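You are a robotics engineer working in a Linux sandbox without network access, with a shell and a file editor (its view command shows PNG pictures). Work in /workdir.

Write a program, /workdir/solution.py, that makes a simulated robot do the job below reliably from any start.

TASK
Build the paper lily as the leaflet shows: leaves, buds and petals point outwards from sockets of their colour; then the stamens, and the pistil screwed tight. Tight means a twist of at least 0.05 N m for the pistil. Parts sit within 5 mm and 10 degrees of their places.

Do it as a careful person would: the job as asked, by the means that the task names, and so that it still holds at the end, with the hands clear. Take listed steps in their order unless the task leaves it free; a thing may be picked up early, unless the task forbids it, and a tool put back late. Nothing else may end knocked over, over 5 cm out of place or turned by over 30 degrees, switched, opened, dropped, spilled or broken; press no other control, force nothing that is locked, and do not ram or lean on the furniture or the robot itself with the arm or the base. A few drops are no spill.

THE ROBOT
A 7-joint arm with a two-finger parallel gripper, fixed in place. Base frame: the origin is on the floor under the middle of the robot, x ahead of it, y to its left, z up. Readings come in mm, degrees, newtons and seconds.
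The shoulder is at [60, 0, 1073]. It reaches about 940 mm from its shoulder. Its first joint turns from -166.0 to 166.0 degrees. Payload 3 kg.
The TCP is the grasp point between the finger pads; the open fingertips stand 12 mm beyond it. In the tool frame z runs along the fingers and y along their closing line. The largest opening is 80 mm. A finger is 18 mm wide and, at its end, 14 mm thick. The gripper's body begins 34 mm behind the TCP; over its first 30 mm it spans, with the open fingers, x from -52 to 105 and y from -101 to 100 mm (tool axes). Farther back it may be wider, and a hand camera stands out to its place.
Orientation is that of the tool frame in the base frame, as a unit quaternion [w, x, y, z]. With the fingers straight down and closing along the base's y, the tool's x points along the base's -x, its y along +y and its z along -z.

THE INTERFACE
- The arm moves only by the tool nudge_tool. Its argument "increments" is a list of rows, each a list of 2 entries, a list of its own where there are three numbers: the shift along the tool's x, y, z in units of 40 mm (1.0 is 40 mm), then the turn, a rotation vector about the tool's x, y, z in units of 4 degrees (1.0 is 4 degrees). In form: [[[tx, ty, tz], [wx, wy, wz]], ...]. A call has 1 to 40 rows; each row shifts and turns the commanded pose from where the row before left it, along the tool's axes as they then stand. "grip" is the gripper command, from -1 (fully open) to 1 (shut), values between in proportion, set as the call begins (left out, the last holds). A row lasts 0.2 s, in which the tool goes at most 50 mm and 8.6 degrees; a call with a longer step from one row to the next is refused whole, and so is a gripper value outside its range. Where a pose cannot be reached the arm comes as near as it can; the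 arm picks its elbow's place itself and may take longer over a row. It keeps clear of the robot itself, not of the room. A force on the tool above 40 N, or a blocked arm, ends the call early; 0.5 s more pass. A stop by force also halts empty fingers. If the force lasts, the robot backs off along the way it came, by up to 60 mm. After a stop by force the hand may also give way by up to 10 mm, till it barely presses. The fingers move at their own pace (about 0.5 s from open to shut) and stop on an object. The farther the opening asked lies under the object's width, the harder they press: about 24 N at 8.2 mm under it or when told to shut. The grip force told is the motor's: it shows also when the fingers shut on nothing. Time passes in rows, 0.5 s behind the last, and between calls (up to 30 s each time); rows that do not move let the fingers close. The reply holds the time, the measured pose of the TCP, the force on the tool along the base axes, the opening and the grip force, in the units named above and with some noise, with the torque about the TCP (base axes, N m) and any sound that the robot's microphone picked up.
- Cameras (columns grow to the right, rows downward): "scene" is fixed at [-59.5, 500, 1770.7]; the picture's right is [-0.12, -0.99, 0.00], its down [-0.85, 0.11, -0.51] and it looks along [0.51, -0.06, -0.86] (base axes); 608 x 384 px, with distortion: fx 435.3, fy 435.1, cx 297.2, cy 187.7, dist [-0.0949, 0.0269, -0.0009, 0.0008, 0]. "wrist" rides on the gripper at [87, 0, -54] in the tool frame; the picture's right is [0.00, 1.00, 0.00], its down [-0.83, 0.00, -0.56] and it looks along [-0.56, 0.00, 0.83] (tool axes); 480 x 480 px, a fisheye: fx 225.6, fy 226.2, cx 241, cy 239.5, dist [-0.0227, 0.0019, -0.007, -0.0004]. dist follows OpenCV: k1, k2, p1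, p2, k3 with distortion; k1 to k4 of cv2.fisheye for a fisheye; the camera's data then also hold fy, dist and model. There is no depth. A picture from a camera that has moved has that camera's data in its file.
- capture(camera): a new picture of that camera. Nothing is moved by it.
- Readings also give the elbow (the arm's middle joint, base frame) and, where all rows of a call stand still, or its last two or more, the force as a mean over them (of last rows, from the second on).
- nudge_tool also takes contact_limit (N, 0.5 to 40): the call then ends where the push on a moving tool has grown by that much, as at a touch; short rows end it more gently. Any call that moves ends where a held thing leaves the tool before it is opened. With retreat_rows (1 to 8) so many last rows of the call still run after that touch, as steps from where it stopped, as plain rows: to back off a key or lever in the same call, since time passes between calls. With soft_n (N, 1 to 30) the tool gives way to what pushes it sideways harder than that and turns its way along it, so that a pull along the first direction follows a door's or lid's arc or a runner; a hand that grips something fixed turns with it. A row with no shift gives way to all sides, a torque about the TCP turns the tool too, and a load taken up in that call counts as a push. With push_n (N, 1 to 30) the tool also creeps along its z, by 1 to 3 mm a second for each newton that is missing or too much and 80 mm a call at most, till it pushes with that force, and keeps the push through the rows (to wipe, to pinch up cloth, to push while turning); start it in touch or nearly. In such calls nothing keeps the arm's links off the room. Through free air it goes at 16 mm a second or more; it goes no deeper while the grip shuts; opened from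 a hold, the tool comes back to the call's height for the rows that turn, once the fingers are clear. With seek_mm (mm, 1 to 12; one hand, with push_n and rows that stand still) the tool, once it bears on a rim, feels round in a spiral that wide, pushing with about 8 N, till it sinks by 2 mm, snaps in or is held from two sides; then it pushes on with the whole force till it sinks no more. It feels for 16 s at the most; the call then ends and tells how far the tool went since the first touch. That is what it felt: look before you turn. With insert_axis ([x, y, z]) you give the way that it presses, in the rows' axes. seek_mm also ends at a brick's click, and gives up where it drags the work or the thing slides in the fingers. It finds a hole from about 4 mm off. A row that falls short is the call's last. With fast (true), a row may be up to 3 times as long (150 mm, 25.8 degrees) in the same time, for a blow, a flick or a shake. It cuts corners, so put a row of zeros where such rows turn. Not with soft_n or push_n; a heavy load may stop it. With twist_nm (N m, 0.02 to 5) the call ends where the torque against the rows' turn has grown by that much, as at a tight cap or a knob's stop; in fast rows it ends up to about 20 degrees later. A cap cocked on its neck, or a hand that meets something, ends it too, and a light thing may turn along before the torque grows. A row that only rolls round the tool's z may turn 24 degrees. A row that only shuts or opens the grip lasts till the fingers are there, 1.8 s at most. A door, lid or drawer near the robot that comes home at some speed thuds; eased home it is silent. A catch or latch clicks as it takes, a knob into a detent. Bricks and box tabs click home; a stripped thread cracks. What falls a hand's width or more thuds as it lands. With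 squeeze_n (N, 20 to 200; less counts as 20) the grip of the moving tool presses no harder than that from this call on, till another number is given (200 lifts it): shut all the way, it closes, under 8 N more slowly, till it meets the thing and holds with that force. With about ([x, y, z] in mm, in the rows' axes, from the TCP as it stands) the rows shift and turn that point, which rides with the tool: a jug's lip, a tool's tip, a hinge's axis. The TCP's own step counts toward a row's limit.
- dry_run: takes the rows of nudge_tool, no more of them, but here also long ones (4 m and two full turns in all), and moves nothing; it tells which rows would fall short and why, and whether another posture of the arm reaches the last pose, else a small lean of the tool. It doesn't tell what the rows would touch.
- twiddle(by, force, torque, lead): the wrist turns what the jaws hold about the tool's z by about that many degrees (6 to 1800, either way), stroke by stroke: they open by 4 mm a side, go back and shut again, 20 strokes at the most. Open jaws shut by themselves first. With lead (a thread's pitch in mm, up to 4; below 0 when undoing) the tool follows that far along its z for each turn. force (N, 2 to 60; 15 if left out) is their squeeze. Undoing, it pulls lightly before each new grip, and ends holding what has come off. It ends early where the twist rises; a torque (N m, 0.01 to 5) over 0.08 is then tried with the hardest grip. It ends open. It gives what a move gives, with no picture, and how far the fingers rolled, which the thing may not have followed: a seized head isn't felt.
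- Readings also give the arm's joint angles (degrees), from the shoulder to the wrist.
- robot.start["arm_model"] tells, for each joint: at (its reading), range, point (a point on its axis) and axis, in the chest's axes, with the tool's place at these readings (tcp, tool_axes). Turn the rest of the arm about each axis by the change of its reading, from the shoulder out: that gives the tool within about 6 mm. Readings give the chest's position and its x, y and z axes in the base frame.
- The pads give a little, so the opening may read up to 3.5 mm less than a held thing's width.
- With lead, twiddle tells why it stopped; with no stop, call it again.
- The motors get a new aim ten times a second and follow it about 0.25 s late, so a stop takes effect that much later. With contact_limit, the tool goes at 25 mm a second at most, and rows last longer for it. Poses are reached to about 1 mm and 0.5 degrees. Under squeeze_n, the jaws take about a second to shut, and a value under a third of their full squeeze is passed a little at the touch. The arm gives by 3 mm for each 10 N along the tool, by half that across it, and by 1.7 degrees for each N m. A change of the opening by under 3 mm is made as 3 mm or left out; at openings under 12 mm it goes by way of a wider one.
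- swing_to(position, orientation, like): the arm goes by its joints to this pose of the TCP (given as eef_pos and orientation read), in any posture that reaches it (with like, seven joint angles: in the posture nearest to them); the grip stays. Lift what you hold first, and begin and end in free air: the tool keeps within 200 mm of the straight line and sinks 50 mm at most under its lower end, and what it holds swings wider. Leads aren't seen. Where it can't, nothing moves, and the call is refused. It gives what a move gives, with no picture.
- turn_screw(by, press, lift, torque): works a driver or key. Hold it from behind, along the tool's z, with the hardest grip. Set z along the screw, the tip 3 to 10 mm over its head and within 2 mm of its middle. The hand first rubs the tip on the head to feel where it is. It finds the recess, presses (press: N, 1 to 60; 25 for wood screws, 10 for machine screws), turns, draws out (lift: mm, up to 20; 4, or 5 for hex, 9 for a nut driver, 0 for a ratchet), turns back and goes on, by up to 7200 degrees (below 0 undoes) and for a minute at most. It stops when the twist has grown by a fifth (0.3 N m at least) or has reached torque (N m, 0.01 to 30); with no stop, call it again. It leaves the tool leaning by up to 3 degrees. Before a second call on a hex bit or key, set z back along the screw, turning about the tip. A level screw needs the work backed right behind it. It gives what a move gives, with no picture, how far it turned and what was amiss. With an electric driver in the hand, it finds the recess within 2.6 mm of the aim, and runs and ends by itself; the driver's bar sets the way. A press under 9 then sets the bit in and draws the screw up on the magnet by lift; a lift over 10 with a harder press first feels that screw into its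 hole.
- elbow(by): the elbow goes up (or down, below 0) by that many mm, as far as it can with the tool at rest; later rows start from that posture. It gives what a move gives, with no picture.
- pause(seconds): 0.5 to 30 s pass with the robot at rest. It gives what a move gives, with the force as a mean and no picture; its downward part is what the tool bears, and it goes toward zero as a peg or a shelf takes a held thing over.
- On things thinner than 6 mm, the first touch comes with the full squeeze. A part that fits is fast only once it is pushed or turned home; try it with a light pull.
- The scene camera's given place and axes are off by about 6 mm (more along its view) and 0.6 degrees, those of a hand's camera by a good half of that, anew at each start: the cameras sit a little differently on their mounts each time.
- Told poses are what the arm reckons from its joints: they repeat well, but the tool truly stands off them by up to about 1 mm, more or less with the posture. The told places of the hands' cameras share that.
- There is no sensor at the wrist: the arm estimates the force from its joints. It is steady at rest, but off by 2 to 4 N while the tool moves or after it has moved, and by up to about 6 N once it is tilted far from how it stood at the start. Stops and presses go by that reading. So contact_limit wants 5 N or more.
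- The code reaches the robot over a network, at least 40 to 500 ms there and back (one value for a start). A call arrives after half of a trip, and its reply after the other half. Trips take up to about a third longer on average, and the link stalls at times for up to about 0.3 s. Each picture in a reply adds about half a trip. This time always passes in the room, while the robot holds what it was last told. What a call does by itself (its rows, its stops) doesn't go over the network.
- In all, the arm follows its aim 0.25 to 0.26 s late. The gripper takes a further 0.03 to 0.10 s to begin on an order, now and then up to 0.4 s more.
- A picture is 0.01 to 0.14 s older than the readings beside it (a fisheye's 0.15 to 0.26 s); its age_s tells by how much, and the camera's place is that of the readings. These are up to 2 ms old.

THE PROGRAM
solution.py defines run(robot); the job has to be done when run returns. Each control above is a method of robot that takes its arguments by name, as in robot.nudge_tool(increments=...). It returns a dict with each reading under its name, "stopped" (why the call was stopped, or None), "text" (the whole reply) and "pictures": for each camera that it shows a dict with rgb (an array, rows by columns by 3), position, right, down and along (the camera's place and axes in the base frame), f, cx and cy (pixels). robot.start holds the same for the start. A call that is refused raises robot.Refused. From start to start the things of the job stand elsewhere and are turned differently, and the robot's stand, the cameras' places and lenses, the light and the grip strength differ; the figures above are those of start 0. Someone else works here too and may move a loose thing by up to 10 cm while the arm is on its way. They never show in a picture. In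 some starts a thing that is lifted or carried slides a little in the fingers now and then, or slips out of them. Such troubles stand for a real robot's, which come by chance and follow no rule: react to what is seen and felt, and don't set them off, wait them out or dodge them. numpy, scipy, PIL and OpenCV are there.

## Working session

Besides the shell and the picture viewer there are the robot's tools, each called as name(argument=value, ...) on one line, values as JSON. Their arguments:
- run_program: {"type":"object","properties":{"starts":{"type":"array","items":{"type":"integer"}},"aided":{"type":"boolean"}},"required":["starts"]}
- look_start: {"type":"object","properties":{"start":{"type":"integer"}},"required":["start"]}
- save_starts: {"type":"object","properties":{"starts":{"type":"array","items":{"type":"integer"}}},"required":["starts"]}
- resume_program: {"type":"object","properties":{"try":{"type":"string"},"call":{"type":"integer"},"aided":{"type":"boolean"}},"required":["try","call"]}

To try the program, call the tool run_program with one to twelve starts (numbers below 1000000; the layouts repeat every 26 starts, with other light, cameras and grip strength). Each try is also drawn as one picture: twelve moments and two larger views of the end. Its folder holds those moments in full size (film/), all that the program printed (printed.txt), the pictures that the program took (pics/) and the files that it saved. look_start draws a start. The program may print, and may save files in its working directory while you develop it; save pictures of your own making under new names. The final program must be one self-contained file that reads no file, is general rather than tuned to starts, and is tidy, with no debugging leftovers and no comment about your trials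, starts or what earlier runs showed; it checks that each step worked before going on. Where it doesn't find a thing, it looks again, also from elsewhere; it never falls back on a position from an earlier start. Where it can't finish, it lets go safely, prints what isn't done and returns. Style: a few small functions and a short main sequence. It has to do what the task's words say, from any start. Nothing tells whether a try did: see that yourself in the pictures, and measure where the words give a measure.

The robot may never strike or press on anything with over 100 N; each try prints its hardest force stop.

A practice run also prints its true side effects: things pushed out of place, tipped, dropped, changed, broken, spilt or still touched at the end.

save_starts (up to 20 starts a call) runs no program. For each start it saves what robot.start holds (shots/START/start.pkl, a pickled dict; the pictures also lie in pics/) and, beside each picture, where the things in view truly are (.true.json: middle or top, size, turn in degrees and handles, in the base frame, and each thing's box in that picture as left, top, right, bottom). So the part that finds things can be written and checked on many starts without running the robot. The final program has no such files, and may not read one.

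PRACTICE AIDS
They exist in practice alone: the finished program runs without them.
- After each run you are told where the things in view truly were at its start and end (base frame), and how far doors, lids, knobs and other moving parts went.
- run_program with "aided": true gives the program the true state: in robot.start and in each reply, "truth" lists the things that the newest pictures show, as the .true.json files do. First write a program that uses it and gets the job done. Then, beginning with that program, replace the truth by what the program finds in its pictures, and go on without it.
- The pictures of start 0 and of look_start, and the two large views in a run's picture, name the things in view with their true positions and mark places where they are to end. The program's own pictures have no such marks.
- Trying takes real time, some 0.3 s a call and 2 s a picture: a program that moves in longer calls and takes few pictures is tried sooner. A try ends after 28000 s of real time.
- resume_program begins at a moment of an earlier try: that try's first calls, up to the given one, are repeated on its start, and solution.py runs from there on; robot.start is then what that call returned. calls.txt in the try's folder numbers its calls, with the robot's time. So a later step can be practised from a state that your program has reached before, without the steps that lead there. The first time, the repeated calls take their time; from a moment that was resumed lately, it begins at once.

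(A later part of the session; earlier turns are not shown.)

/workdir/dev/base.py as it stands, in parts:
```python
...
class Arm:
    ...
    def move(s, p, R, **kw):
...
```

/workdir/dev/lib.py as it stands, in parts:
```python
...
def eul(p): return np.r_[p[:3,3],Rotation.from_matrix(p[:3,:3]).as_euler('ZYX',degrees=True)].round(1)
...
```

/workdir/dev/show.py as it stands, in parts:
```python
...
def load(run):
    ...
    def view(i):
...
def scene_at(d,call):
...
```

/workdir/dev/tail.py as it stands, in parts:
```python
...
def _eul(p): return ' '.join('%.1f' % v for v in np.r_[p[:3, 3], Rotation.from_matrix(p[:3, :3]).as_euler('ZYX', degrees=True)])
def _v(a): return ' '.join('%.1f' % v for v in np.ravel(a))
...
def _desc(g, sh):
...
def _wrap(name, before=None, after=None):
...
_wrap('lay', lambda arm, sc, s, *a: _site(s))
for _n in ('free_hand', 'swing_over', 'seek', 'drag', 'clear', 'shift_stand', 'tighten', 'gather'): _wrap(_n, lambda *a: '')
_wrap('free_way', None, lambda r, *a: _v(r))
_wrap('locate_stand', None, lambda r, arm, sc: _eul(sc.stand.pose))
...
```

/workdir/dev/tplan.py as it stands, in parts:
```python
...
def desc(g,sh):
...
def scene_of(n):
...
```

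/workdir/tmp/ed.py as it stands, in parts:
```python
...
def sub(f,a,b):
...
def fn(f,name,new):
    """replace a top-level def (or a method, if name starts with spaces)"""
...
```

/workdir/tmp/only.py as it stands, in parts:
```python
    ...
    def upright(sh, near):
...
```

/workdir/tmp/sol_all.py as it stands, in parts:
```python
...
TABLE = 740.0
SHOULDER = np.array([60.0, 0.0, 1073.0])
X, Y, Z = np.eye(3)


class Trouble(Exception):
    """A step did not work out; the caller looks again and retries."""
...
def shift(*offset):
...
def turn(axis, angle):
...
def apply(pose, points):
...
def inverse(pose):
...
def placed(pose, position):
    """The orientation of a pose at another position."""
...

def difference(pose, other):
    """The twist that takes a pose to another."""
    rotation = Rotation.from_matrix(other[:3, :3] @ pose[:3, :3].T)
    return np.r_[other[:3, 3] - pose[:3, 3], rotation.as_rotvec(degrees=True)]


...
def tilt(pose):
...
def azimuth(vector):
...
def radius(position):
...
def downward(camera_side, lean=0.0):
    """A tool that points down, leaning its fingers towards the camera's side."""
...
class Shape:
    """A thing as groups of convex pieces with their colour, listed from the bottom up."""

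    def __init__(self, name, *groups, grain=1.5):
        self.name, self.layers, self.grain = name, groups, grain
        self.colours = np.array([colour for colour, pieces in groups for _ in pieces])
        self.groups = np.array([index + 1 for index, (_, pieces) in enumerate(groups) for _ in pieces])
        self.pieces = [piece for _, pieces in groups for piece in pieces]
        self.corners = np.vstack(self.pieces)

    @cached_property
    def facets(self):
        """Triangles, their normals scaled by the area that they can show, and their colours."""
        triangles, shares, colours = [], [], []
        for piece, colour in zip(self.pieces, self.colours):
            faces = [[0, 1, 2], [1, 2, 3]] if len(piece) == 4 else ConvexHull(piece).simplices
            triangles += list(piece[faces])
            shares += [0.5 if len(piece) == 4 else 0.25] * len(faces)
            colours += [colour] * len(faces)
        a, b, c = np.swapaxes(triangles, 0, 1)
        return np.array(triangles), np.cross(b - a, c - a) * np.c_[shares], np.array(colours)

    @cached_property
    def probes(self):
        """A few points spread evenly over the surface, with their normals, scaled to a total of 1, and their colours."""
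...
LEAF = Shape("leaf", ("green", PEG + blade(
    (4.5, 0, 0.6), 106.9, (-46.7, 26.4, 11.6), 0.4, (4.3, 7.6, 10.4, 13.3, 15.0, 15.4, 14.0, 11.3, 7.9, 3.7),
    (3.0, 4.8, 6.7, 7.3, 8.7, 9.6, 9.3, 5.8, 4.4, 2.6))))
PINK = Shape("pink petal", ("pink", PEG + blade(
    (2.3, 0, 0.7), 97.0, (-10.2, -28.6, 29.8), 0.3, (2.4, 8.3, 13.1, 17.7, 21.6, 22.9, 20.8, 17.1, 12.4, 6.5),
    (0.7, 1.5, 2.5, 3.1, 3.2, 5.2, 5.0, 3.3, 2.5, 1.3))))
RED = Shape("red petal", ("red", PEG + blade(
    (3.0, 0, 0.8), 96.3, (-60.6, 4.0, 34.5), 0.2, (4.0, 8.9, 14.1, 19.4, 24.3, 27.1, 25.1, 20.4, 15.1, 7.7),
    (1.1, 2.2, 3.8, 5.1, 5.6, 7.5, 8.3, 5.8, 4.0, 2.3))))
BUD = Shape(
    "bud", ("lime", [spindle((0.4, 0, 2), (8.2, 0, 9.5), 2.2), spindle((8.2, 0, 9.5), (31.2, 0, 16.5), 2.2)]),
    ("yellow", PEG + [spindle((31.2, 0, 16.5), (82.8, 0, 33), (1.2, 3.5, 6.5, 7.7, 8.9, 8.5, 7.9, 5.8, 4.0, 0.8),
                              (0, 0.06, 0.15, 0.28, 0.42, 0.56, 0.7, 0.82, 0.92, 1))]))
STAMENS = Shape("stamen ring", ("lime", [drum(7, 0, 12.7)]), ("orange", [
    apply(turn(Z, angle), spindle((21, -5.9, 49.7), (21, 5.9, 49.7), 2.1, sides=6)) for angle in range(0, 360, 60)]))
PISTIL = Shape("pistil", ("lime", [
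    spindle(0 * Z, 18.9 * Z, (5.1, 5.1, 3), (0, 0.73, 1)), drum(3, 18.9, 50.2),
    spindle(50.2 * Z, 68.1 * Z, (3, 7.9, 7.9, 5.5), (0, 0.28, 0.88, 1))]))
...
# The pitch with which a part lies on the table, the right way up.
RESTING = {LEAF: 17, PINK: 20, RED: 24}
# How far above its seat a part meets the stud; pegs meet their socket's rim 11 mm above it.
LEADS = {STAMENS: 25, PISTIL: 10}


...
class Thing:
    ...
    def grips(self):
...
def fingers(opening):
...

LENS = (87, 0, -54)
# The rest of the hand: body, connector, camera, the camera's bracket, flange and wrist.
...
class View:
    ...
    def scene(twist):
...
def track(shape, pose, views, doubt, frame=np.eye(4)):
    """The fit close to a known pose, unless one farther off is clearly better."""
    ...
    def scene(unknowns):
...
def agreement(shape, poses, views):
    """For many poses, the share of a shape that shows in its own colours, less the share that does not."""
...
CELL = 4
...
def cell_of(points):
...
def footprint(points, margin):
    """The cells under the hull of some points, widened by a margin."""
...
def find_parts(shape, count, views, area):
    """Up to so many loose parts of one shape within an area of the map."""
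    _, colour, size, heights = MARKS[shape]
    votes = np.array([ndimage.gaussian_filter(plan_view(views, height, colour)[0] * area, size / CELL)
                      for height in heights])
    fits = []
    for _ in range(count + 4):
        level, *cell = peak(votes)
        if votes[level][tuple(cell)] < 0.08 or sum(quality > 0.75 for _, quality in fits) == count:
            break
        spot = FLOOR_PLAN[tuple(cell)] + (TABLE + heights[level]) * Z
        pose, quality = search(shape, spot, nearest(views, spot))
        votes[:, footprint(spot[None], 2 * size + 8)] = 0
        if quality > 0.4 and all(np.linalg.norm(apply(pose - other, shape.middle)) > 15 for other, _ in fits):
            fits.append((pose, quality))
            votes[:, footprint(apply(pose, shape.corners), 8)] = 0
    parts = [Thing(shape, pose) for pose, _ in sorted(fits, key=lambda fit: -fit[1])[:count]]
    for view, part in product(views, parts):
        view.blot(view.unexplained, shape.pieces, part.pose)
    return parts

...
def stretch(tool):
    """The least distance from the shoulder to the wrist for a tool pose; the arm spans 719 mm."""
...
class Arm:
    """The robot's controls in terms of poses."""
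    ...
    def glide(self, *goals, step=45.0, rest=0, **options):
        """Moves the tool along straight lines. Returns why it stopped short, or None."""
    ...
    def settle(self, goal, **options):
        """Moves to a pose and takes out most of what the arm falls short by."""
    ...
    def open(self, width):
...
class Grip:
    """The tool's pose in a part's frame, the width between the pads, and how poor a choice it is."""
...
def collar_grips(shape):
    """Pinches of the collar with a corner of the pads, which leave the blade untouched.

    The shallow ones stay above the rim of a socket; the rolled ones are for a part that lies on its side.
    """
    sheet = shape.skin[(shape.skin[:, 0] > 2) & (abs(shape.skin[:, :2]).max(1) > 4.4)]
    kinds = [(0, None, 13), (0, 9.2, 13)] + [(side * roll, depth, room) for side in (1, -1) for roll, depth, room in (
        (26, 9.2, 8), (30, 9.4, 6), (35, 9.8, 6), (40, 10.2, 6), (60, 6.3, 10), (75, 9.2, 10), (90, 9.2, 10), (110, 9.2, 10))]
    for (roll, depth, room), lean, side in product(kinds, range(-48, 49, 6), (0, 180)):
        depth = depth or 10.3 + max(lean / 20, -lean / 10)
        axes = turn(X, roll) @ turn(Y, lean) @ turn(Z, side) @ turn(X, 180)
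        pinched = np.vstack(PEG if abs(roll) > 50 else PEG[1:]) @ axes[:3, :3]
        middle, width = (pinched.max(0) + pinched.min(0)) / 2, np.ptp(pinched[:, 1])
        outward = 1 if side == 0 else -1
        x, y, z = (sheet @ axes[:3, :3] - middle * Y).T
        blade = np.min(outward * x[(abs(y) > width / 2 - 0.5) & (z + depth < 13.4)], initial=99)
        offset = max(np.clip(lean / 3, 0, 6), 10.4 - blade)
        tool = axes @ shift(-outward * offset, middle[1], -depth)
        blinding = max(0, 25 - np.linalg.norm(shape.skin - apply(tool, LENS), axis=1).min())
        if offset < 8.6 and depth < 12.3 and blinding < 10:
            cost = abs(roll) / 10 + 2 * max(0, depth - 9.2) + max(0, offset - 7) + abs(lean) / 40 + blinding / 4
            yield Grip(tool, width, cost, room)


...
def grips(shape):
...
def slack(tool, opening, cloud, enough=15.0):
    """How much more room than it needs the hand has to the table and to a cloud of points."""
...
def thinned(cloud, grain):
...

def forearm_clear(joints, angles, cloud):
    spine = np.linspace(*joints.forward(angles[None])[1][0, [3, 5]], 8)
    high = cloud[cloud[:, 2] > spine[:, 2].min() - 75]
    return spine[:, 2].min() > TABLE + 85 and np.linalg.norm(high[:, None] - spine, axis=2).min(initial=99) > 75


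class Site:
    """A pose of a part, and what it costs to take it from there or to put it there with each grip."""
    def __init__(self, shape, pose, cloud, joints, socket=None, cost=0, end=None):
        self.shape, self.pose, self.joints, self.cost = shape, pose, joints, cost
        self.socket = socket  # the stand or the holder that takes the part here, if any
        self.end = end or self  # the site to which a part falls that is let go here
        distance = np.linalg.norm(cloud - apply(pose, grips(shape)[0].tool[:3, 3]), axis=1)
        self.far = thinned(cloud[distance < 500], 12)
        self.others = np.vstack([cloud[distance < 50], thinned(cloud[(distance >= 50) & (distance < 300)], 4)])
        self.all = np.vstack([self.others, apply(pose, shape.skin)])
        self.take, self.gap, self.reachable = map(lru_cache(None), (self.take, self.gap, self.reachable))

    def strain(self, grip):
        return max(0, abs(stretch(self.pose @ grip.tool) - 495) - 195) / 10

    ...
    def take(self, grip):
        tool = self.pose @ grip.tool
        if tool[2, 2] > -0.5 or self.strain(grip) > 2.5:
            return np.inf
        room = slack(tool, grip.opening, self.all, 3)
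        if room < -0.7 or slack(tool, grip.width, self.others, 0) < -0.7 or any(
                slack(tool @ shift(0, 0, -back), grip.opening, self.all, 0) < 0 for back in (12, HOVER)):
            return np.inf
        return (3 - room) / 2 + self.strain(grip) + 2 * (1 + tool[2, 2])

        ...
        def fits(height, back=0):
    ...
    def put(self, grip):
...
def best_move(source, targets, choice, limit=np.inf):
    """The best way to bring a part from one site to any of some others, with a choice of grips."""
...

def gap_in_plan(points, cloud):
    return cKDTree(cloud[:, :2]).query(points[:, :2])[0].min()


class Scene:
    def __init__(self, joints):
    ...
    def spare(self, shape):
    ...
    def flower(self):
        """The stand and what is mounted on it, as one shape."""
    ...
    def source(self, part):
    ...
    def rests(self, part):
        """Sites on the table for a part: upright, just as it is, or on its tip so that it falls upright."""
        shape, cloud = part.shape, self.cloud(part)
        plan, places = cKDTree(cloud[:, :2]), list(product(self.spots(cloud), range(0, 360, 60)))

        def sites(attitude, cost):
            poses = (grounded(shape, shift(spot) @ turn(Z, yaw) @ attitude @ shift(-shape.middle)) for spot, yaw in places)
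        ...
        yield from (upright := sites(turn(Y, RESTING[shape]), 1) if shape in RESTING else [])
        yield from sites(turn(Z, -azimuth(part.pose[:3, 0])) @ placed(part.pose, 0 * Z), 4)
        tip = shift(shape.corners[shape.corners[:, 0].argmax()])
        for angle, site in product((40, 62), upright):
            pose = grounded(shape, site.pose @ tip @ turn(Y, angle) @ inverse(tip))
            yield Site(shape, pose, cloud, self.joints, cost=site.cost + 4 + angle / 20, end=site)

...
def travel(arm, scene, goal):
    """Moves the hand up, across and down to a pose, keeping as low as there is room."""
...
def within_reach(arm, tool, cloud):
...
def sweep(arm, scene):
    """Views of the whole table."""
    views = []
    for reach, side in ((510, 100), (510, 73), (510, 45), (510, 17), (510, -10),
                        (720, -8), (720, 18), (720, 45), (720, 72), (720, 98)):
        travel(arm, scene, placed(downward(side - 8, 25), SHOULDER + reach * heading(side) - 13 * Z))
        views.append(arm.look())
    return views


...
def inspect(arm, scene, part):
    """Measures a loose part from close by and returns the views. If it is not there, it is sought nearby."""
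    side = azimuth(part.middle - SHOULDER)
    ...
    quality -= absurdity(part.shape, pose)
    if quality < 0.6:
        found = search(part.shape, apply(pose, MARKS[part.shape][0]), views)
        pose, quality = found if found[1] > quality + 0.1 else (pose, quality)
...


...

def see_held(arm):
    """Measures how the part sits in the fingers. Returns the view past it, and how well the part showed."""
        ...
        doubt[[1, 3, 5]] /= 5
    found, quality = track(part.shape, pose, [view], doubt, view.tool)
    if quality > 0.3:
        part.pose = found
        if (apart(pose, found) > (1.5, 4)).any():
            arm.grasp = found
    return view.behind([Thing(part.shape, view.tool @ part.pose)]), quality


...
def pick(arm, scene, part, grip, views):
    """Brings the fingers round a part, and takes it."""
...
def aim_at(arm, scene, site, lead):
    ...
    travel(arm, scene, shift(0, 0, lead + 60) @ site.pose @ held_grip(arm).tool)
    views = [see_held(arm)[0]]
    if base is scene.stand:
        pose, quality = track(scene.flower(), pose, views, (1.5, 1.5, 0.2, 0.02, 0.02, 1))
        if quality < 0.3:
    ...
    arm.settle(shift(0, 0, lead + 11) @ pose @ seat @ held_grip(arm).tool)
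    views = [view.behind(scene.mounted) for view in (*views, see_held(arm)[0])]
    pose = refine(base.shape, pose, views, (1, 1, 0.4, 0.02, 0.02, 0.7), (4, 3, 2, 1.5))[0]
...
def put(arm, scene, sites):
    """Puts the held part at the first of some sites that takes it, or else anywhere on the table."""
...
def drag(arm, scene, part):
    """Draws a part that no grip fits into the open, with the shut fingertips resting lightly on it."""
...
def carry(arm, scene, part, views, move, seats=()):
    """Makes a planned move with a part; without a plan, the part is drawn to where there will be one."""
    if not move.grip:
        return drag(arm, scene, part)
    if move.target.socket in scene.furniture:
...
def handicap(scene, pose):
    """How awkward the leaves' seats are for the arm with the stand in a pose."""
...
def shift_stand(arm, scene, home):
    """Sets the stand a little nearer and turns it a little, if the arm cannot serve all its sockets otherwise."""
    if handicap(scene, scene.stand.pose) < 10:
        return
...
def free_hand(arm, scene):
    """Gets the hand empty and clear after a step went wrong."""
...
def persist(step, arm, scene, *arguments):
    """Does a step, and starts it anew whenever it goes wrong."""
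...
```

```bash
cd /workdir; ./lg 035_start35 170 275 | head -40; ./lg 035_start35 0 50 "survey|shift|locate"
```

```text
c171 f39 pick leaf v 37 q 0.96 d -0.7 0.1 -0.1 0.7 -0.2 0.4
c171 f40 pick leaf v 35 36 37 q 0.91 d -0.3 0.1 -0.9 0.4 -0.3 -0.2
c175 sq25 op 10.0 g22 F -0.9 0.0 1.8 
c179 f41 see_held leaf v 38 q 0.90 (0.90 0.95) d -0.3 -0.3 -0.5 0.6 0.9 0.5
c179 take_hold -> held-plan -1.0 0.4 0.0 0.3 0.8 0.3
c179 insert stand(620.3 524.2 775.8 95.5 0.0 -0.0) gap 6.3
c184 f42 see_held leaf v 39 q 0.92 (0.92 0.94) d -0.1 -0.1 -0.2 0.8 2.0 0.1
c184 f43 aim_at flower v 39 q 0.63 (0.63 0.64) d 0.1 0.4 0.0 -0.0 -0.0 -0.1
c188 f44 see_held leaf v 40 q 0.26 (0.26 0.27) d -0.0 0.1 -0.1 0.2 -0.1 -0.3
c188 f45 aim_at stand v 39 40 q 0.52 d 0.0 0.2 0.3 -0.0 -0.0 -0.0
c191 f46 see_held leaf v 41 q 0.77 (0.77 0.75) d 0.2 -0.2 0.1 1.1 1.4 -0.0
c191 lay table1(39.6 646.2 755.1 0.0 17.0 0.0)
c196 f47 see_held leaf v 42 q 0.91 (0.91 0.93) d -0.0 -0.1 -0.1 1.2 1.7 0.3
c200 let_go off 0.0 0.3 -0.1 -0.2 -0.1 0.2
c202 advance === leaf m2 cpu52
c209 f48 inspect leaf v 43 44 q 0.96 (0.96 0.96) d -0.5 -0.2 -1.6 0.1 -0.6 1.8
c209 inspect -> leaf 39.1 646.0 754.2 1.9 16.4 0.1 r647 low 0.0
c209 carry 5.8 r-26l12i stand(620.5 524.9 775.8 95.4 0.0 -0.0) gap 3.5
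c215 f49 pick leaf v 45 q 0.93 d 1.0 0.2 -0.9 -0.0 0.1 0.0
c215 f50 pick leaf v 43 44 45 q 0.92 d 0.3 0.1 -0.9 -0.1 0.1 -0.1
c220 sq25 op 10.0 g22 F -0.1 0.3 2.3 
c224 f51 see_held leaf v 46 q 0.94 (0.94 0.95) d -0.3 0.5 -0.6 2.2 -0.2 1.6
c224 take_hold -> held-plan -0.2 0.2 -0.6 2.3 -0.3 1.9
c224 insert stand(620.5 524.9 775.8 95.4 0.0 -0.0) gap 4.0
c229 f52 see_held leaf v 47 q 0.97 (0.97 0.99) d -0.1 -0.1 -0.0 0.9 -0.4 0.4
c229 f53 aim_at flower v 47 q 0.64 (0.64 0.65) d 0.3 -0.1 0.0 -0.0 -0.0 0.1
c234 f54 see_held leaf v 48 q 0.25 (0.25 0.26) d -0.0 0.2 -0.1 0.2 -0.2 0.0
c234 f55 aim_at stand v 47 48 q 0.48 d -0.1 0.3 0.0 -0.0 -0.0 -0.1
c238 {'contact_limit': 6.5} op 9.7 g24 F -1.3 -0.8 1.1 stopped in row 8
c240 f56 see_held leaf v 49 q 0.13 (0.13 0.13) d 0.0 0.2 0.1 0.3 0.2 -0.0
c245 {'contact_limit': 6.5} op 9.7 g23 F -1.5 1.0 0.4 stopped in row 9
c247 f57 see_held leaf v 50 q 0.21 (0.21 0.20) d 0.1 0.5 0.2 1.0 0.4 -0.0
c250 {'contact_limit': 6.5} op 9.7 g22 F -1.5 0.4 1.1 stopped in row 6
c252 f58 see_held leaf v 51 q 0.25 (0.25 0.27) d 0.0 0.6 0.0 1.0 -0.1 -0.4
c256 {'contact_limit': 6.5} op 9.7 g23 F -1.7 0.6 0.8 stopped in row 9
c258 f59 see_held leaf v 52 q 0.14 (0.14 0.14) d 0.1 0.4 0.1 1.3 0.3 -0.9
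c261 {'contact_limit': 6.5} op 9.5 g23 F -2.5 0.0 0.5 stopped in row 6
c263 f60 see_held leaf v 53 q 0.10 (0.10 0.09) d 0.0 0.3 0.1 1.3 0.1 -1.2
c268 {'contact_limit': 6.5} op 8.1 g24 F -2.6 1.9 2.0 stopped in row 7
c270 f61 see_held leaf v 54 q 0.31 (0.31 0.39) d -0.2 -0.1 -0.0 -0.4 0.5 0.5
c47 f13 locate_stand flower v 10 11 12 13 q 0.67 (0.67 0.67) d 0.5 -0.5 -0.1 0.0 -0.0 0.1
c47 locate_stand -> 625.2 476.7 739.7 125.5 -0.0 -0.0
c47 survey -> stand 625.3 476.6 739.2 125.5 0.0 0.0 r739 loose 13
c47 shift_stand 
```

```bash
cd /workdir; for r in $(ls runs | grep -E '^0(2[5-9]|3[0-5])_'); do grep -E "slipped out" runs/$r/log.txt | cut -d' ' -f1 | while read c; do n=${c#c}; p=$(awk -v b=$n '{m=substr($1,2)+0} m<=b && /sq|squeeze_n/{l=m} END{print l}' runs/$r/log.txt); echo "$r $c since grip $((n-p)) :: $(W=90 ./lg $r $n $((n+70)) 'inspect ->|no .* to be seen' | head -1)"; done; done; grep -c . runs/035_start35/calls.txt; sed -n 378,386p runs/035_start35/calls.txt | cut -c1-150
```

```text
027_start11 c658 since grip 8 :: c683 inspect -> pink petal 230.7 723.9 754.1 170.9 20.0 -0.2 r741 low -0.0
027_start11 c1030 since grip 2 :: c1054 inspect -> pink petal -31.3 651.1 751.2 -10.2 15.6 -40.0 r655 low -1.7
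027_start11 c1134 since grip 1 :: c1158 inspect -> red petal 417.9 236.9 752.6 13.4 16.6 -47.5 r475 low 0.7
027_start11 c1255 since grip 10 :: c1280 inspect -> red petal 603.3 -30.5 752.1 111.8 19.6 -44.4 r512 low -0.7
027_start9 c381 since grip 6 :: c404 inspect -> leaf 496.1 186.5 754.3 -0.3 16.9 -0.4 r519 low -0.6
027_start9 c794 since grip 2 :: c816 inspect -> pink petal 280.2 373.1 753.0 60.1 12.3 -31.9 r476 low -0.7
027_start9 c947 since grip 5 :: c968 inspect -> pink petal 478.6 195.0 752.5 -15.7 16.8 -38.9 r501 low -0.5
027_start9 c1013 since grip 6 :: c1070 inspect -> pink petal 249.7 559.0 761.7 3.4 16.6 38.6 r599 low 8.7
030_start26 c1058 since grip 2 :: c1082 inspect -> pink petal 86.2 717.9 747.5 -0.3 -20.0 178.7 r720 low 0.4
030_start32 c558 since grip 9 :: c580 inspect -> pink petal 55.0 656.5 752.4 -12.8 16.0 -39.3 r657 low -0.6
030_start37 c66 since grip 5 :: c88 inspect -> leaf 464.8 544.2 755.8 121.2 17.2 -0.7 r697 low 0.4
030_start37 c158 since grip 6 :: c216 inspect -> leaf 298.6 374.4 753.5 -52.0 9.3 60.2 r419 low 2.5
033_start26 c68 since grip 6 :: c96 inspect -> pink petal 229.6 389.9 753.2 46.9 12.0 31.3 r463 low -0.6
033_start26 c249 since grip 1 :: c257 inspect -> pink petal 79.2 615.1 752.6 74.7 16.4 -39.3 r659 low -0.4
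033_start26 c277 since grip 12 :: c291 inspect -> pink petal 96.5 616.9 752.6 109.0 16.3 -39.3 r654 low -0.3
033_start26 c832 since grip 6 :: c840 inspect -> red petal 148.1 780.3 753.0 -66.2 19.4 44.5 r740 low 0.5
033_start26 c950 since grip 14 :: c964 inspect -> red petal 153.6 785.2 752.3 -98.0 19.4 -43.8 r747 low -0.1
033_start26 c1067 since grip 6 :: c1075 inspect -> red petal 156.7 797.2 753.2 -90.7 20.0 -43.9 r761 low -0.1
033_start26 c1099 since grip 14 :: c1106 inspect -> leaf 227.4 510.3 764.1 44.7 3.3 -0.2 r579 low 10.0
033_start26 c1177 since grip 6 :: c1207 inspect -> leaf 614.3 238.8 751.8 -33.7 8.0 -40.8 r637 low -1.0
033_start26 c1280 since grip 6 :: c1288 inspect -> leaf 788.5 -24.6 751.5 -39.7 7.2 59.1 r759 low 1.6
033_start26 c1391 since grip 2 :: c1405 inspect -> leaf 840.5 -53.8 750.6 -89.1 10.6 -52.1 r797 low -0.6
034_start31 c928 since grip 19 :: 
034_start31 c929 since grip 20 :: 
034_start31 c930 since grip 21 :: 
035_start28 c807 since grip 5 :: c870 inspect -> pink petal 449.6 747.6 752.9 -174.0 16.7 -39.3 r811 low 0.0
035_start35 c384 since grip 7 :: c443 inspect -> leaf 377.3 654.5 764.3 37.8 4.7 -5.0 r770 low 10.0
035_start35 c710 since grip 94 :: c731 inspect -> bud 635.8 90.7 755.0 -149.1 -0.2 102.9 r540 low 1.2
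2388
378 664.1 s nudge_tool
379 666.3 s nudge_tool
380 667.4 s nudge_tool
381 668.3 s nudge_tool
382 668.5 s capture
383 670.1 s nudge_tool
384 671.6 s nudge_tool
385 673.1 s nudge_tool
386 674.1 s nudge_toolgrep: runs/025_start9/log.txt: No such file or directory
grep: runs/026_start9/log.txt: No such file or directory
grep: runs/029_start6/log.txt: No such file or directory
```

```bash
cd /workdir; W=170 ./lg 035_start31 80 100 | grep -v " f[0-9]"; W=170 ./lg 035_start35 1755 1768 | grep -v " f[0-9]"; sed -n 86,97p runs/035_start31/calls.txt; cat tmp/t8.py | head -20
```

```text
c89 inspect -> bud 493.4 112.1 745.4 -82.0 -10.0 102.3 r428 low 0.1
c89 carry none
c89 drag 
c89 free_way -> 23.7 18.5 0.0
c93 cl5 op 0.0 g19 F -2.0 2.6 2.0 stopped in row 21
c94 PUSH 0.4 0.3 -0.3 -0.2 -0.2 -0.1 z 29.3 F -2.3 2.4 5.8 st 351
c95 {} op 0.0 g0 F -0.9 1.9 0.5 stopped in row 11: the force on the tool passed its limit at 40 N (the readings are from a
c95 PUSH -7.4 -5.5 -2.3 0.0 0.1 -0.0 z 27.0 F -0.9 1.9 0.5 st 377 [ 49 28 -30 142 46 19 -172] clock: 241.6|eef_pos: [498.0, 84.3, 767.0]|orientation: [0.001, 0.965, -0.26
c97 seek 
c1759 inspect -> pink petal 518.9 705.5 753.0 -82.7 16.0 38.8 r802 low 0.0
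c1759 carry none
c1759 drag 
c1759 free_way -> -59.9 2.8 0.0
c1763 cl5 op 0.0 g7 F -0.2 -1.9 1.1 stopped in row 25
c1764 PUSH -1.6 1.0 -0.8 -0.1 -0.1 0.1 z 29.4 F 0.5 -1.6 6.7 st 658
c1765 {} op 0.0 g0 F -1.4 -2.3 0.4 stopped in row 14: the force on the tool passed its limit at 40 N (the readings are from a
c1765 PUSH 27.8 -1.2 -15.0 -0.3 0.3 0.1 z 14.4 F -1.4 -2.3 0.4 st 629 [ 44 63 16 77 -30 24 -160] clock: 3043.2|eef_pos: [479.2, 660.2, 754.4]|orientation: [-0.079, 0.872,
c1767 seek 
86 219.9 s nudge_tool
87 221.7 s nudge_tool
88 222.8 s nudge_tool
89 223.1 s capture
90 225.6 s nudge_tool
91 229.7 s nudge_tool
92 231.0 s nudge_tool
93 236.0 s nudge_tool
94 238.7 s nudge_tool
95 241.6 s nudge_tool
96 243.2 s nudge_tool
97 244.7 s nudge_tool
import re,glob,numpy as np
for run in sorted(glob.glob('runs/02[1-9]*')+glob.glob('runs/03[0-9]*')):
    try: L=open(f'{run}/log.txt')
    except: continue
    last=None; way=None; n=0
    for l in L:
        if m:=re.search(r'inspect -> (\w+)( petal| ring)? (.*) r(\d+)',l):
            v=np.array([float(x) for x in m[3].split()])
            if way is not None and m[1]==last[0] and np.linalg.norm(v[:2]-last[1][:2])<130 and n<4:
                a=np.radians(last[1][3]); R=np.array([[np.cos(a),np.sin(a)],[-np.sin(a),np.cos(a)]]); n+=1
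                tip=lambda v: v[:2]+100*np.array([np.cos(np.radians(v[3])),np.sin(np.radians(v[3]))])
                print(run[5:],m[1],'r',last[2],'way',(R@way).round(),'collar',(R@(v[:2]-last[1][:2])).round(),'tip',(R@(tip(v)-tip(last[1]))).round(),'roll %d>%d'%(last[1][5],v[5]))
            way=None; last=(m[1],v,m[4])
        if m:=re.search(r'free_way -> (.*)',l): way=np.array([float(x) for x in m[1].split()[:2]])
```

```bash
cd /workdir; cp -r src tmp/src_v4; cat > tmp/e.py <<'E'
from ed import *
sub('p0','def difference(','''def pivoted(pivot, axis, angle):
    """A turn about an axis through a point."""
    return shift(pivot) @ turn(axis, angle) @ shift(-pivot)


def difference(''')
sub('p0','X, Y, Z = np.eye(3)\n','X, Y, Z = np.eye(3)\nCHANCE = np.random.default_rng(0)  # makes a second try differ from the first\n')
sub('p2','''        if quality > 0.4 and all(np.linalg.norm(apply(pose - other, shape.middle)) > 15 for other, _ in fits):
            fits.append((pose, quality))
            votes[:, footprint(apply(pose, shape.corners), 8)] = 0
    parts = [Thing(shape, pose) for pose, _ in sorted(fits, key=lambda fit: -fit[1])[:count]]
''','''        if quality > 0.25:
            fits.append((pose, quality))
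        if quality > 0.5:
            votes[:, footprint(apply(pose, shape.corners), 8)] = 0
    parts = []
    for pose, _ in sorted(fits, key=lambda fit: -fit[1]):
        found = Thing(shape, pose)
        if len(parts) < count and all(np.linalg.norm(found.middle - part.middle) > 25 for part in parts):
            parts.append(found)
''')
sub('p4','cost = abs(roll) / 10 + 2','cost = min(abs(roll) / 5, 3 + abs(roll) / 10) + 2')
sub('p4','''        self.all = np.vstack([self.others, apply(pose, shape.skin)])
''','''        self.skin = apply(pose, shape.skin)
        self.all = np.vstack([self.others, self.skin])
''')
sub('p4','''    def strain(self, grip):''','''    @cached_property
    def covered(self):
        """Whether the part lies on the table under something that it would brush on its way up."""
        low, high = np.percentile(self.skin[:, 2], (0, 100))
        return low < TABLE + 15 and gap_in_plan(self.others[self.others[:, 2] > high], self.skin) < 2

    def strain(self, grip):''')
sub('p4','if tool[2, 2] > -0.5 or self.strain(grip) > 2.5:','if tool[2, 2] > -0.5 or self.strain(grip) > 2.5 or self.covered:')
sub('p5','''def gap_in_plan(points, cloud):
    return cKDTree(cloud[:, :2]).query(points[:, :2])[0].min()


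''','')
sub('p4','def forearm_clear(','''def gap_in_plan(points, cloud):
    return cKDTree(cloud[:, :2]).query(points[:, :2])[0].min(initial=np.inf)


def forearm_clear(''')
sub('p5','''"""Sites on the table for a part: upright, just as it is, or on its tip so that it falls upright."""''',
 '''"""Sites on the table for a part: as it lies best, just as it is, or on its tip so that it falls upright."""''')
sub('p5','''        yield from sites(turn(Z, -azimuth''','''        yield from (site for roll in (80, -80) if shape is BUD for site in sites(turn(X, roll), 3))
        yield from sites(turn(Z, -azimuth''')
sub('p5','''        tip = shift(shape.corners[shape.corners[:, 0].argmax()])
''','''        tip = shape.corners[shape.corners[:, 0].argmax()]
''')
sub('p5','site.pose @ tip @ turn(Y, angle) @ inverse(tip))','site.pose @ pivoted(tip, Y, angle))')
sub('p6','''    views = []
    for reach, side in ((510, 100), (510, 73), (510, 45), (510, 17), (510, -10),
                        (720, -8), (720, 18), (720, 45), (720, 72), (720, 98)):
''','''    views = []
    for reach, side in CHANCE.uniform(-1, 1, 2) * (20, 6) + (
            (510, 100), (510, 73), (510, 45), (510, 17), (510, -10), (710, -8), (710, 18), (710, 45), (710, 72), (710, 98)):
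''')
sub('p6','    if quality < 0.6:\n        found = search','    if quality < 0.8:\n        found = search')
sub('p6','''    found, quality = track(part.shape, pose, [view], doubt, view.tool)
    if quality > 0.3:
''','''    found, quality = track(part.shape, pose, [view], doubt, view.tool)
    if quality < 0.3:
        found, quality = find_swung(part.shape, pose, view)
    if quality > 0.3:
''')
sub('p6','def see_held(arm):','''def find_swung(shape, pose, view):
    """The pose of a held part that has swung far round between the pads, and by how much it fits."""
    skin = apply(pose, shape.skin)
    pinch = skin[np.linalg.norm(skin - 8 * Z, axis=1).argmin()]
    poses = np.array([pivoted(pinch, Y, angle) @ pose for angle in range(-90, 91, 6)])
    likely = poses[np.argsort(-agreement(shape, view.tool @ poses, [view]))[:3]]
    pose, quality = max((track(shape, pose, [view], (0.6, 2), view.tool) for pose in likely), key=lambda fit: fit[1])
    return pose, quality - 0.15


def see_held(arm):''')
sub('p6','''    views = [see_held(arm)[0]]
    if base is scene.stand:
        pose, quality = track(scene.flower(), pose, views,''','''    view, quality = see_held(arm)
    if quality < 0.3:
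        raise Trouble(f"the {site.shape.name} sits badly in the fingers")
    if base is scene.stand:
        pose, quality = track(scene.flower(), pose, [view],''')
sub('p6','for view in (*views, see_held(arm)[0])]','for view in (view, see_held(arm)[0])]')
fn('p6','free_way','''
def awkwardness(scene, part, pose):
    """How poorly a part would lie in a pose: hard to grip, far off, hemmed in, or near the table's edge."""
    site, middle = Site(part.shape, pose, scene.cloud(part), scene.joints), apply(pose, part.shape.middle)
    grip = min([20] + [grip.cost + site.take(grip) for grip in grips(part.shape) if grip.cost < 15])
    inland = ndimage.distance_transform_edt(scene.top)[cell_of(middle)] * CELL
    return (grip + max(radius(pose[:3, 3]) - 750, 0) / 8 + max(radius(middle) - 750, 0) / 20 + max(50 - inland, 0) / 3
            - min(gap_in_plan(site.others[site.others[:, 2] > site.skin[:, 2].min() + 3], site.skin), 30) / 4)


def swings(scene, part):
    """The free ways to swing a lying part about one end, best first: that end, the other one, and the angle."""
    cloud, skin = scene.cloud(part), thinned(part.skin, 3)
    along = skin @ np.linalg.svd(skin - skin.mean(0), full_matrices=False)[2][0]
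    ends = skin[[along.argmin(), along.argmax()]]
    obstacles = cKDTree(cloud[cloud[:, 2] > skin[:, 2].min() + 3])

    def room(pivot, angle):
        return obstacles.query(apply(pivoted(pivot, Z, angle), skin), distance_upper_bound=5)[0].min()
    free = [(pivot, end, angle) for (pivot, end), angle in product((ends, ends[::-1]), (30, -30, 55, -55, 80, -80))
            if min(room(pivot, share * angle) for share in (0.2, 0.4, 0.6, 0.8, 1)) > min(room(pivot, 0), 4) - 2]
    return sorted(free, key=lambda way: awkwardness(scene, part, pivoted(way[0], Z, way[2]) @ part.pose)
                  + abs(way[2]) / 40 + CHANCE.uniform(0, 2))


def stroke(arm, scene, part, pivot, end, angle):
    """The way of the shut fingertips for a swing, low down and as near to the moving end as they get, or None."""
    cloud, skin = thinned(scene.cloud(part), 3), part.skin
    for share, lean, swivel, height in product((0.93, 0.8, 0.68, 0.56), (0, 20, 35, 46),
                                               (0, 30, -30, 60, -60, 90, -90), (2, 7, 12)):
        spot = pivot + share * (end - pivot)
        if TABLE + height + 3 > skin[np.linalg.norm((skin - spot)[:, :2], axis=1) < 10, 2].max(initial=0):
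            continue
        tool = downward(azimuth(spot - SHOULDER) + swivel, lean)
        tool = placed(tool, np.r_[spot[:2], TABLE + height + 9 * np.sin(np.radians(lean))]) @ shift(0, 0, -12.2)
        arc = [placed(tool, apply(pivoted(pivot, Z, step * np.sign(angle)), tool[:3, 3])) for step in range(-70, 90, 5)]
        first = next((index for index in range(14, -1, -1) if slack(arc[index], 0, skin, 3) > 0.9), None)
        path = [] if first is None else arc[first:first + abs(angle) // 5 + 2]
        if path and all(stretch(tool) < 712 and slack(tool, 0, cloud, 0) >= 0 for tool in path) and all(
                slack(shift(0, 0, 30) @ tool, 0, cloud, 0) >= 0 and within_reach(arm, tool, cloud)
                for tool in (path[0], path[-1])):
            return path
    return None
''')
fn('p6','drag','''
def coax(arm, scene, part):
    """Pushes one end of a part that no grip fits aside with the fingertips, so that it lies more handily."""
    for pivot, end, angle in swings(scene, part) if not part.plugged else ():
        if path := stroke(arm, scene, part, pivot, end, angle):
            arm.open(0)
            travel(arm, scene, shift(0, 0, 30) @ path[0])
            arm.glide(path[0], step=3, contact_limit=6)
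            arm.glide(*path[1:], step=4, contact_limit=10)
            arm.glide(shift(path[-2][:3, 3] - path[-1][:3, 3]) @ arm.aim, shift(0, 0, 30) @ arm.aim, step=8)
            arm.open(30)
            part.pose = pivoted(pivot, Z, angle) @ part.pose
            return
    raise Trouble(f"the {part.shape.name} lies where the hand cannot get at it")
''')
sub('p6','the part is drawn to where there will be one."""\n    if not move.grip:\n        return drag(','the part is coaxed to where there will be one."""\n    if not move.grip:\n        return coax(')
sub('p7','if handicap(scene, scene.stand.pose) < 10:','if handicap(scene, scene.stand.pose) < 1:')
sub('dev/tail',"'seek', 'drag',","'seek', 'coax',")
sub('dev/tail',"_wrap('free_way', None, lambda r, *a: _v(r))","""_wrap('stroke', None, lambda r, arm, sc, p, pv, e, a: 'about %s %d ' % ('collar' if np.linalg.norm(pv - p.pose[:3, 3]) < 40 else 'tip', a) + (_desc(Grip(turn(Z, -azimuth(r[0][:3, 3] - SHOULDER)) @ r[0], 0, 0), None) + ' at ' + _v(apply(inverse(p.pose), apply(r[0], 12 * Z))) + ' st%d' % max(map(stretch, r)) + ' exp ' + _eul(pivoted(pv, Z, a) @ p.pose) if r else 'none'))""")
E
(cd tmp && python3 e.py); sed -i 's/drag|free_way/stroke/' sm; ./mk; cat > tmp/t9.py <<'E'
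from tplan import *
from types import SimpleNamespace
arm=SimpleNamespace(joints=J)
for n in range(13):
    S=scene_of(n); out=[]
    print(n,'stand r%d'%radius(S.stand.pose[:3,3]),'handicap %.1f'%handicap(S,S.stand.pose))
    for p in S.loose:
        for k in range(4):
            m=best_move(S.source(p),list(S.rests(p)),p.grips)
            if m.grip:
                if k: print('     then',desc(m.grip,p.shape),round(m.cost,1))
                break
            t0=time.time(); print('  ',p.shape.name,eul(p.pose),'r%d mid%d'%(radius(p.pose[:3,3]),radius(p.middle)),'covered' if S.source(p).covered else '',end=' ')
            for i,(pv,e,a) in enumerate(swings(S,p)):
                r=stroke(arm,S,p,pv,e,a)
                if r:
                    print(i,'collar' if np.linalg.norm(pv-p.pose[:3,3])<40 else 'tip',a,'lean %d'%(180-tilt(r[0])),apply(inverse(p.pose),apply(r[0],12*Z)).round(),'st%d'%max(map(stretch,r)),'%.0fs'%(time.time()-t0)); p.pose=pivoted(pv,Z,a)@p.pose; break
            else: print('NONE'); break
E
./py tmp/t9.py
```

```text
1832 solution.py
0 stand r631 handicap 0.0
1 stand r465 handicap 0.0
   leaf [261.2 884.6 755.4 -46.   17.1  -2.6] r907 mid881  NONE
   bud [566.2 102.6 754.3 -92.7  -2.9 108.7] r516 mid492  0 tip -55 lean 0 [-7.  7. 26.] st479 0s
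     then r-110l0i 8.6
2 stand r640 handicap 0.0
   red petal [937.2 146.4 752.5 165.1  18.7 -43.1] r889 mid843  0 tip -80 lean 35 [ 33. -41. -16.] st704 1s
     then r26l0o 11.2
   bud [ 561.8 -117.8  731.7   48.4    9.     6.1] r515 mid537  0 tip 80 lean 0 [43. 28. 15.] st501 0s
   bud [ 671.8 -127.1  731.7  128.4    9.     6.1] r624 mid594  1 collar -55 lean 0 [62. 27. 28.] st543 1s
   bud [ 677.1 -130.3  731.7   73.4    9.     6.1] r630 mid637 covered 1 collar -30 lean 0 [74. 23. 30.] st592 1s
   bud [ 679.8 -131.   731.7   43.4    9.     6.1] r633 mid659 covered 1 collar 30 lean 46 [ 37. -21.  36.] st513 2s
3 stand r615 handicap 0.0
4 stand r670 handicap 0.0
5 stand r563 handicap 0.0
   bud [494.6 112.7 750.6 -86.5   9.7  56.1] r448 mid429  NONE
6 stand r554 handicap 0.0
   bud [724.9 -38.5 753.7 -53.4   9.1  79.3] r666 mid679 covered 0 tip -55 lean 0 [28. -5. 44.] st621 1s
     then r-80l0i 7.4
7 stand r726 handicap 1.7
8 stand r528 handicap 0.0
9 stand r739 handicap 2.4
   red petal [929.2 -61.3 752.6  92.4  19.3 -42.2] r871 mid852  3 collar 30 lean 46 [ 86. -29.  16.] st702 4s
   red petal [928.3 -67.9 752.6 122.4  19.3 -42.2] r870 mid833  0 collar -30 lean 19 [74.  4. 43.] st699 0s
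   red petal [930.6 -63.3 752.6  92.4  19.3 -42.2] r872 mid854  3 collar 30 lean 46 [ 83. -31.  19.] st701 4s
   red petal [928.3 -67.9 752.6 122.4  19.3 -42.2] r870 mid833  0 collar -30 lean 19 [74.  4. 43.] st699 0s
   pink petal [473.9 821.  754.6 -94.4  20.6   1.3] r919 mid878  3 collar -30 lean 35 [82. 35. 22.] st684 4s
   pink petal [ 470.7  824.   754.6 -124.4   20.6    1.3] r920 mid876  0 tip -80 lean 35 [ 52. -39.  13.] st711 1s
     then r-26l-6o 13.9
10 stand r667 handicap 0.0
   red petal [843.4 294.8 752.5 -25.9  18.9 -42.8] r837 mid878  0 collar 80 lean 35 [ 45. -20.   2.] st711 2s
     then r26l-30o 12.1
   pink petal [363.6 876.5 754.2 -76.   19.7   2.3] r927 mid890  6 collar 30 lean 46 [ 79. -26.  24.] st702 7s
   pink petal [367.4 877.7 754.2 -46.   19.7   2.3] r929 mid910  NONE
11 stand r647 handicap 0.0
12 stand r507 handicap 0.0
   bud [557.6  -9.4 752.  -32.9  -3.7  95.9] r497 mid522  0 tip -80 lean 46 [34.  8. 39.] st512 2s
     then r-110l0i 10.6
```

```bash
cd /workdir; cat > tmp/t10.py <<'E'
from tplan import *
for n in range(13):
    S=scene_of(n)
    print(n,*[(p.shape.name[:4],eul(p.pose).round().astype(int).tolist(),int(radius(p.pose[:3,3]))) for p in S.loose if p.shape in LEADS])
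E
./py tmp/t10.py; ./py - <<'E'
E
python3 - <<'E'
import json,glob
for n in (1,9,10):
    for f in glob.glob(f'/workdir/shots/{n}/**/*scene*.true.json',recursive=True):
        T=json.load(open(f)); T=T if isinstance(T,list) else T.get('things',T)
        print(n,[(t['name'][:9],round(((t['centre'][0]-60)**2+t['centre'][1]**2)**.5)) for t in T if 'centre' in t and ((t['centre'][0]-60)**2+t['centre'][1]**2)**.5>800])
E
```

```text
0 ('pist', [664, 141, 747, -80, 0, 1], 620) ('stam', [488, 277, 740, -156, -1, -1], 510)
1 ('pist', [463, 174, 750, 38, -1, 1], 439) ('stam', [778, 282, 741, 22, -1, -1], 771)
2 ('pist', [631, 15, 748, 3, -1, 0], 571) ('stam', [441, 239, 740, 112, 0, 0], 449)
3 ('pist', [695, -18, 748, 37, 0, 0], 634) ('stam', [756, 354, 740, 99, 0, 1], 781)
4 ('pist', [703, 13, 748, 44, -1, -1], 642) ('stam', [820, -144, 740, 5, -1, -1], 773)
5 ('pist', [631, 15, 748, 48, -2, -1], 570) ('stam', [727, 8, 748, 32, 0, -1], 667)
6 ('pist', [593, -11, 748, 40, -1, 0], 533) ('stam', [511, 36, 748, 7, 1, 1], 452)
7 ('pist', [701, 86, 748, -75, 0, 0], 646) ('stam', [700, -31, 740, 18, 0, 0], 640)
8 ('pist', [558, 87, 747, 109, -1, 0], 505) ('stam', [805, 175, 740, -7, -1, 1], 765)
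9 ('pist', [699, 85, 748, 20, 0, 0], 644) ('stam', [683, 2, 740, -12, 0, 2], 622)
10 ('pist', [596, 103, 747, 55, -1, 0], 545) ('stam', [387, 276, 740, -121, 1, 0], 427)
11 ('pist', [630, 85, 747, 3, 0, 0], 576) ('stam', [674, 139, 747, -18, 0, -1], 629)
12 ('pist', [556, 86, 750, -132, 0, 0], 503) ('stam', [638, 12, 750, 42, 1, 0], 578)
1 [('paper lea', 878)]
9 [('pink peta', 879), ('red petal', 861)]
10 [('pink peta', 887), ('red petal', 871)]
```

```bash
cd /workdir; cat > tmp/e.py <<'E'
from ed import *
fn('p6','swings','''
def swings(scene, part):
    """The free ways to swing a lying part round, best first: the point it turns on, the one to push, and the angle."""
    cloud, skin, root = scene.cloud(part), thinned(part.skin, 3), part.pose[:3, 3]
    spans = np.linalg.norm(skin - root, axis=1)
    belly, tip = skin[np.where(spans > 25, skin[:, 2], np.inf).argmin()], skin[spans.argmax()]
    levers = [(belly, root), (root, belly)] + [(belly, tip)] * int(np.linalg.norm(tip - belly) > 35)
    obstacles = cKDTree(cloud[cloud[:, 2] > skin[:, 2].min() + 3])

    def room(pivot, angle):
        return obstacles.query(apply(pivoted(pivot, Z, angle), skin), distance_upper_bound=5)[0].min()
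    free = [(pivot, end, side * angle) for (pivot, end), side, angle in product(levers, (1, -1), (20, 35, 60, 90, 120))
            if min(room(pivot, side * step) for step in range(5, angle + 1, 5)) > min(room(pivot, 0), 4) - 2]
    return sorted(free, key=lambda way: awkwardness(scene, part, pivoted(way[0], Z, way[2]) @ part.pose)
                  + abs(way[2]) / 40 + CHANCE.uniform(0, 2))
''')
fn('p6','stroke','''
def stroke(arm, scene, part, swing, pusher, opening):
    """The tool's way for a swing, or None. The pusher, given as points in the tool frame, keeps low down."""
    (pivot, end, angle), cloud, skin = swing, thinned(scene.cloud(part), 3), part.skin
    trees, point = {False: cKDTree(cloud), True: cKDTree(skin)}, pusher[pusher[:, 2] > pusher[:, 2].max() - 1].mean(0)

    def free(tool, of_part=False):
        return (trees[of_part].query(apply(tool, pusher), distance_upper_bound=3)[0].min() > 1.5 + of_part
                and slack(tool, opening, skin if of_part else cloud, 0) >= 0)
    for share, lean, swivel, height in product((0.92, 0.75), (0, 20, 35, 46), (0, 30, -30, 60, -60, 90, -90), (2, 7, 12)):
        spot = pivot + share * (end - pivot)
        tool = downward(azimuth(spot - SHOULDER) + swivel, lean)
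        tool = placed(tool, np.r_[(spot - apply(tool, point))[:2], TABLE + height - apply(tool, pusher)[:, 2].min()])
        arc = [shift(apply(pivoted(pivot, Z, step * np.sign(angle)), spot) - spot) @ tool for step in range(-70, 130, 5)]
        first = next((index for index in range(14, -1, -1) if free(arc[index], True)), 14)
        path = arc[first:first + abs(angle) // 5 + 2]
        if first < 14 and all(stretch(tool) < 708 and free(tool) for tool in path) and all(
                free(shift(0, 0, 30) @ tool) and within_reach(arm, tool, cloud) for tool in (path[0], path[-1])):
            return path
    return None


def push(arm, scene, part, swing, path):
    """Swings a part by a gentle stroke."""
    travel(arm, scene, shift(0, 0, 35) @ path[0])
    arm.settle(shift(0, 0, 20) @ path[0])
    arm.glide(path[0], step=3, contact_limit=6)
    arm.glide(*path[1:], step=4, contact_limit=10)
    arm.glide(shift(path[-2][:3, 3] - path[-1][:3, 3]) @ arm.aim, shift(0, 0, 35) @ arm.aim, step=8)
    part.pose = pivoted(swing[0], Z, swing[2]) @ part.pose


def rake(arm, scene, part, swing, pistil):
    """Swings a part that is too far off for the fingers with the foot of the pistil."""
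    views = inspect(arm, scene, pistil)
    straight = [grip for grip in pistil.grips if grip.cost == 0]
    if grip := best_move(scene.source(pistil), list(scene.rests(pistil)), straight).grip:
        pick(arm, scene, pistil, grip, views)
        if path := stroke(arm, scene, part, swing, pistil.skin, arm.opening):
            push(arm, scene, part, swing, path)
        put(arm, scene, [])
''')
fn('p6','coax','''
def coax(arm, scene, part):
    """Pushes one end of a part that no grip fits aside, so that it lies more handily."""
    for swing in swings(scene, part) if not part.plugged else ():
        if path := stroke(arm, scene, part, swing, FINGERTIPS.skin, 0):
            arm.open(0)
            push(arm, scene, part, swing, path)
            return arm.open(30)
        for pistil in scene.spare(PISTIL) if part.shape is not PISTIL else ():
            if stroke(arm, scene, part, swing, apply(inverse(grips(PISTIL)[0].tool), PISTIL.skin), 16):
                return rake(arm, scene, part, swing, pistil)
    raise Trouble(f"the {part.shape.name} lies where the hand cannot get at it")
''')
sub('p1','LENS = (87','FINGERTIPS = Shape("fingertips", ("dark", fingers(0)[:2]))\nLENS = (87')
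sub('p1','''RESTING = {LEAF: 17, PINK: 20, RED: 24}
''','''RESTING = {LEAF: 17, PINK: 20, RED: 24}
# The attitudes in which the other parts stay put.
STEADY = {BUD: [turn(X, 80), turn(X, -80)], STAMENS: [np.eye(4)], PISTIL: [np.eye(4)]}
''')
sub('p5','(site for roll in (80, -80) if shape is BUD for site in sites(turn(X, roll), 3))','(site for attitude in STEADY.get(shape, ()) for site in sites(attitude, 2))')
sub('dev/tail',"lambda r, arm, sc, p, pv, e, a: 'about %s %d ' % ('collar' if np.linalg.norm(pv - p.pose[:3, 3]) < 40 else 'tip', a)","lambda r, arm, sc, p, w, pu, op: 'op%d x%d about x%d %d ' % (op, *apply(inverse(p.pose), [w[1], w[0]])[:, 0], w[2])")
sub('dev/tail',"_eul(pivoted(pv, Z, a) @ p.pose)","_eul(pivoted(w[0], Z, w[2]) @ p.pose)")
E
(cd tmp && python3 e.py); ./mk; cat > tmp/t9.py <<'E'
from tplan import *
from show import load,scene_at
from types import SimpleNamespace
arm=SimpleNamespace(joints=J)
def trial(S,p):
    for k in range(4):
        m=best_move(S.source(p),list(S.rests(p)),p.grips)
        if m.grip:
            if k: print('     then',desc(m.grip,p.shape),round(m.cost,1))
            break
        t0=time.time(); print('  ',p.shape.name,eul(p.pose),'r%d mid%d'%(radius(p.pose[:3,3]),radius(p.middle)),'covered' if S.source(p).covered else '',end=' ')
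        W=swings(S,p)
        for i,w in enumerate(W):
            r=stroke(arm,S,p,w,FINGERTIPS.skin,0); kind='finger'
            if not r: r=stroke(arm,S,p,w,apply(inverse(grips(PISTIL)[0].tool),PISTIL.skin),16); kind='rake'
            if r:
                print(i,kind,'x%d about x%d %d'%(*apply(inverse(p.pose),[w[1],w[0]])[:,0],w[2]),'lean %d'%(180-tilt(r[0])),'st%d'%max(map(stretch,r)),'%.0fs'%(time.time()-t0)); p.pose=pivoted(w[0],Z,w[2])@p.pose; break
        else: print('NONE',len(W)); break
for n in (1,9,10):
    S=scene_of(n); print(n)
    for p in S.loose: trial(S,p)
for run,c,sh in (('035_start31',89,BUD),('035_start35',1759,PINK)):
    S=scene_at(load(run)[0],c); print(run)
    for p in S.spare(sh): trial(S,p)
E
./py tmp/t9.py
```

```text
1856 solution.py
1
   leaf [261.2 884.6 755.4 -46.   17.1  -2.6] r907 mid881  0 rake x0 about x108 90 lean 35 st707 1s
     then r-0l-18o 2.2
   bud [566.2 102.6 754.3 -92.7  -2.9 108.7] r516 mid492  0 finger x51 about x0 35 lean 35 st367 1s
     then r-110l0i 8.6
9
   red petal [929.2 -61.3 752.6  92.4  19.3 -42.2] r871 mid852  0 rake x0 about x85 -35 lean 35 st684 1s
     then r26l-6i 13.4
   pink petal [473.9 821.  754.6 -94.4  20.6   1.3] r919 mid878  0 rake x0 about x94 120 lean 35 st705 1s
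     then r-0l-18o 2.0
10
   red petal [843.4 294.8 752.5 -25.9  18.9 -42.8] r837 mid878  0 rake x89 about x0 -120 lean 35 st706 2s
     then r26l6i 12.6
   pink petal [363.6 876.5 754.2 -76.   19.7   2.3] r927 mid890  0 rake x0 about x94 120 lean 46 st701 2s
     then r-0l-18o 2.0
035_start31
   bud [493.4 112.1 745.4 -82.  -10.  102.3] r447 mid428 covered 1 rake x0 about x51 -20 lean 46 st415 2s
   bud [ 511.6  104.3  745.4 -102.   -10.   102.3] r463 mid432  0 rake x51 about x0 20 lean 19 st357 1s
   bud [511.6 104.3 745.4 -82.  -10.  102.3] r463 mid445  0 finger x0 about x52 -20 lean 0 st393 0s
     then r-100l30i 11.6
035_start35
   pink petal [518.9 705.5 753.  -82.7  16.   38.8] r841 mid802  0 finger x0 about x88 60 lean 35 st680 1s
     then r-26l0o 10.5
```

```bash
cd /workdir; cat > tmp/only.py <<'E'
def _run(robot):
    arm = Arm(robot); scene = Scene(arm.joints)
    persist(survey, arm, scene)
    def hard(p): return not best_move(scene.source(p), list(scene.rests(p)), p.grips, 22).grip
    for k in range(10):
        part = next(filter(hard, scene.loose), None)
        if not part: break
        try:
            inspect(arm, scene, part)
            if hard(part):
                coax(arm, scene, part); inspect(arm, scene, part)
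        except Trouble:
            free_hand(arm, scene)
E
./mk tmp/only.py
```

```text
1869 solution.py
```

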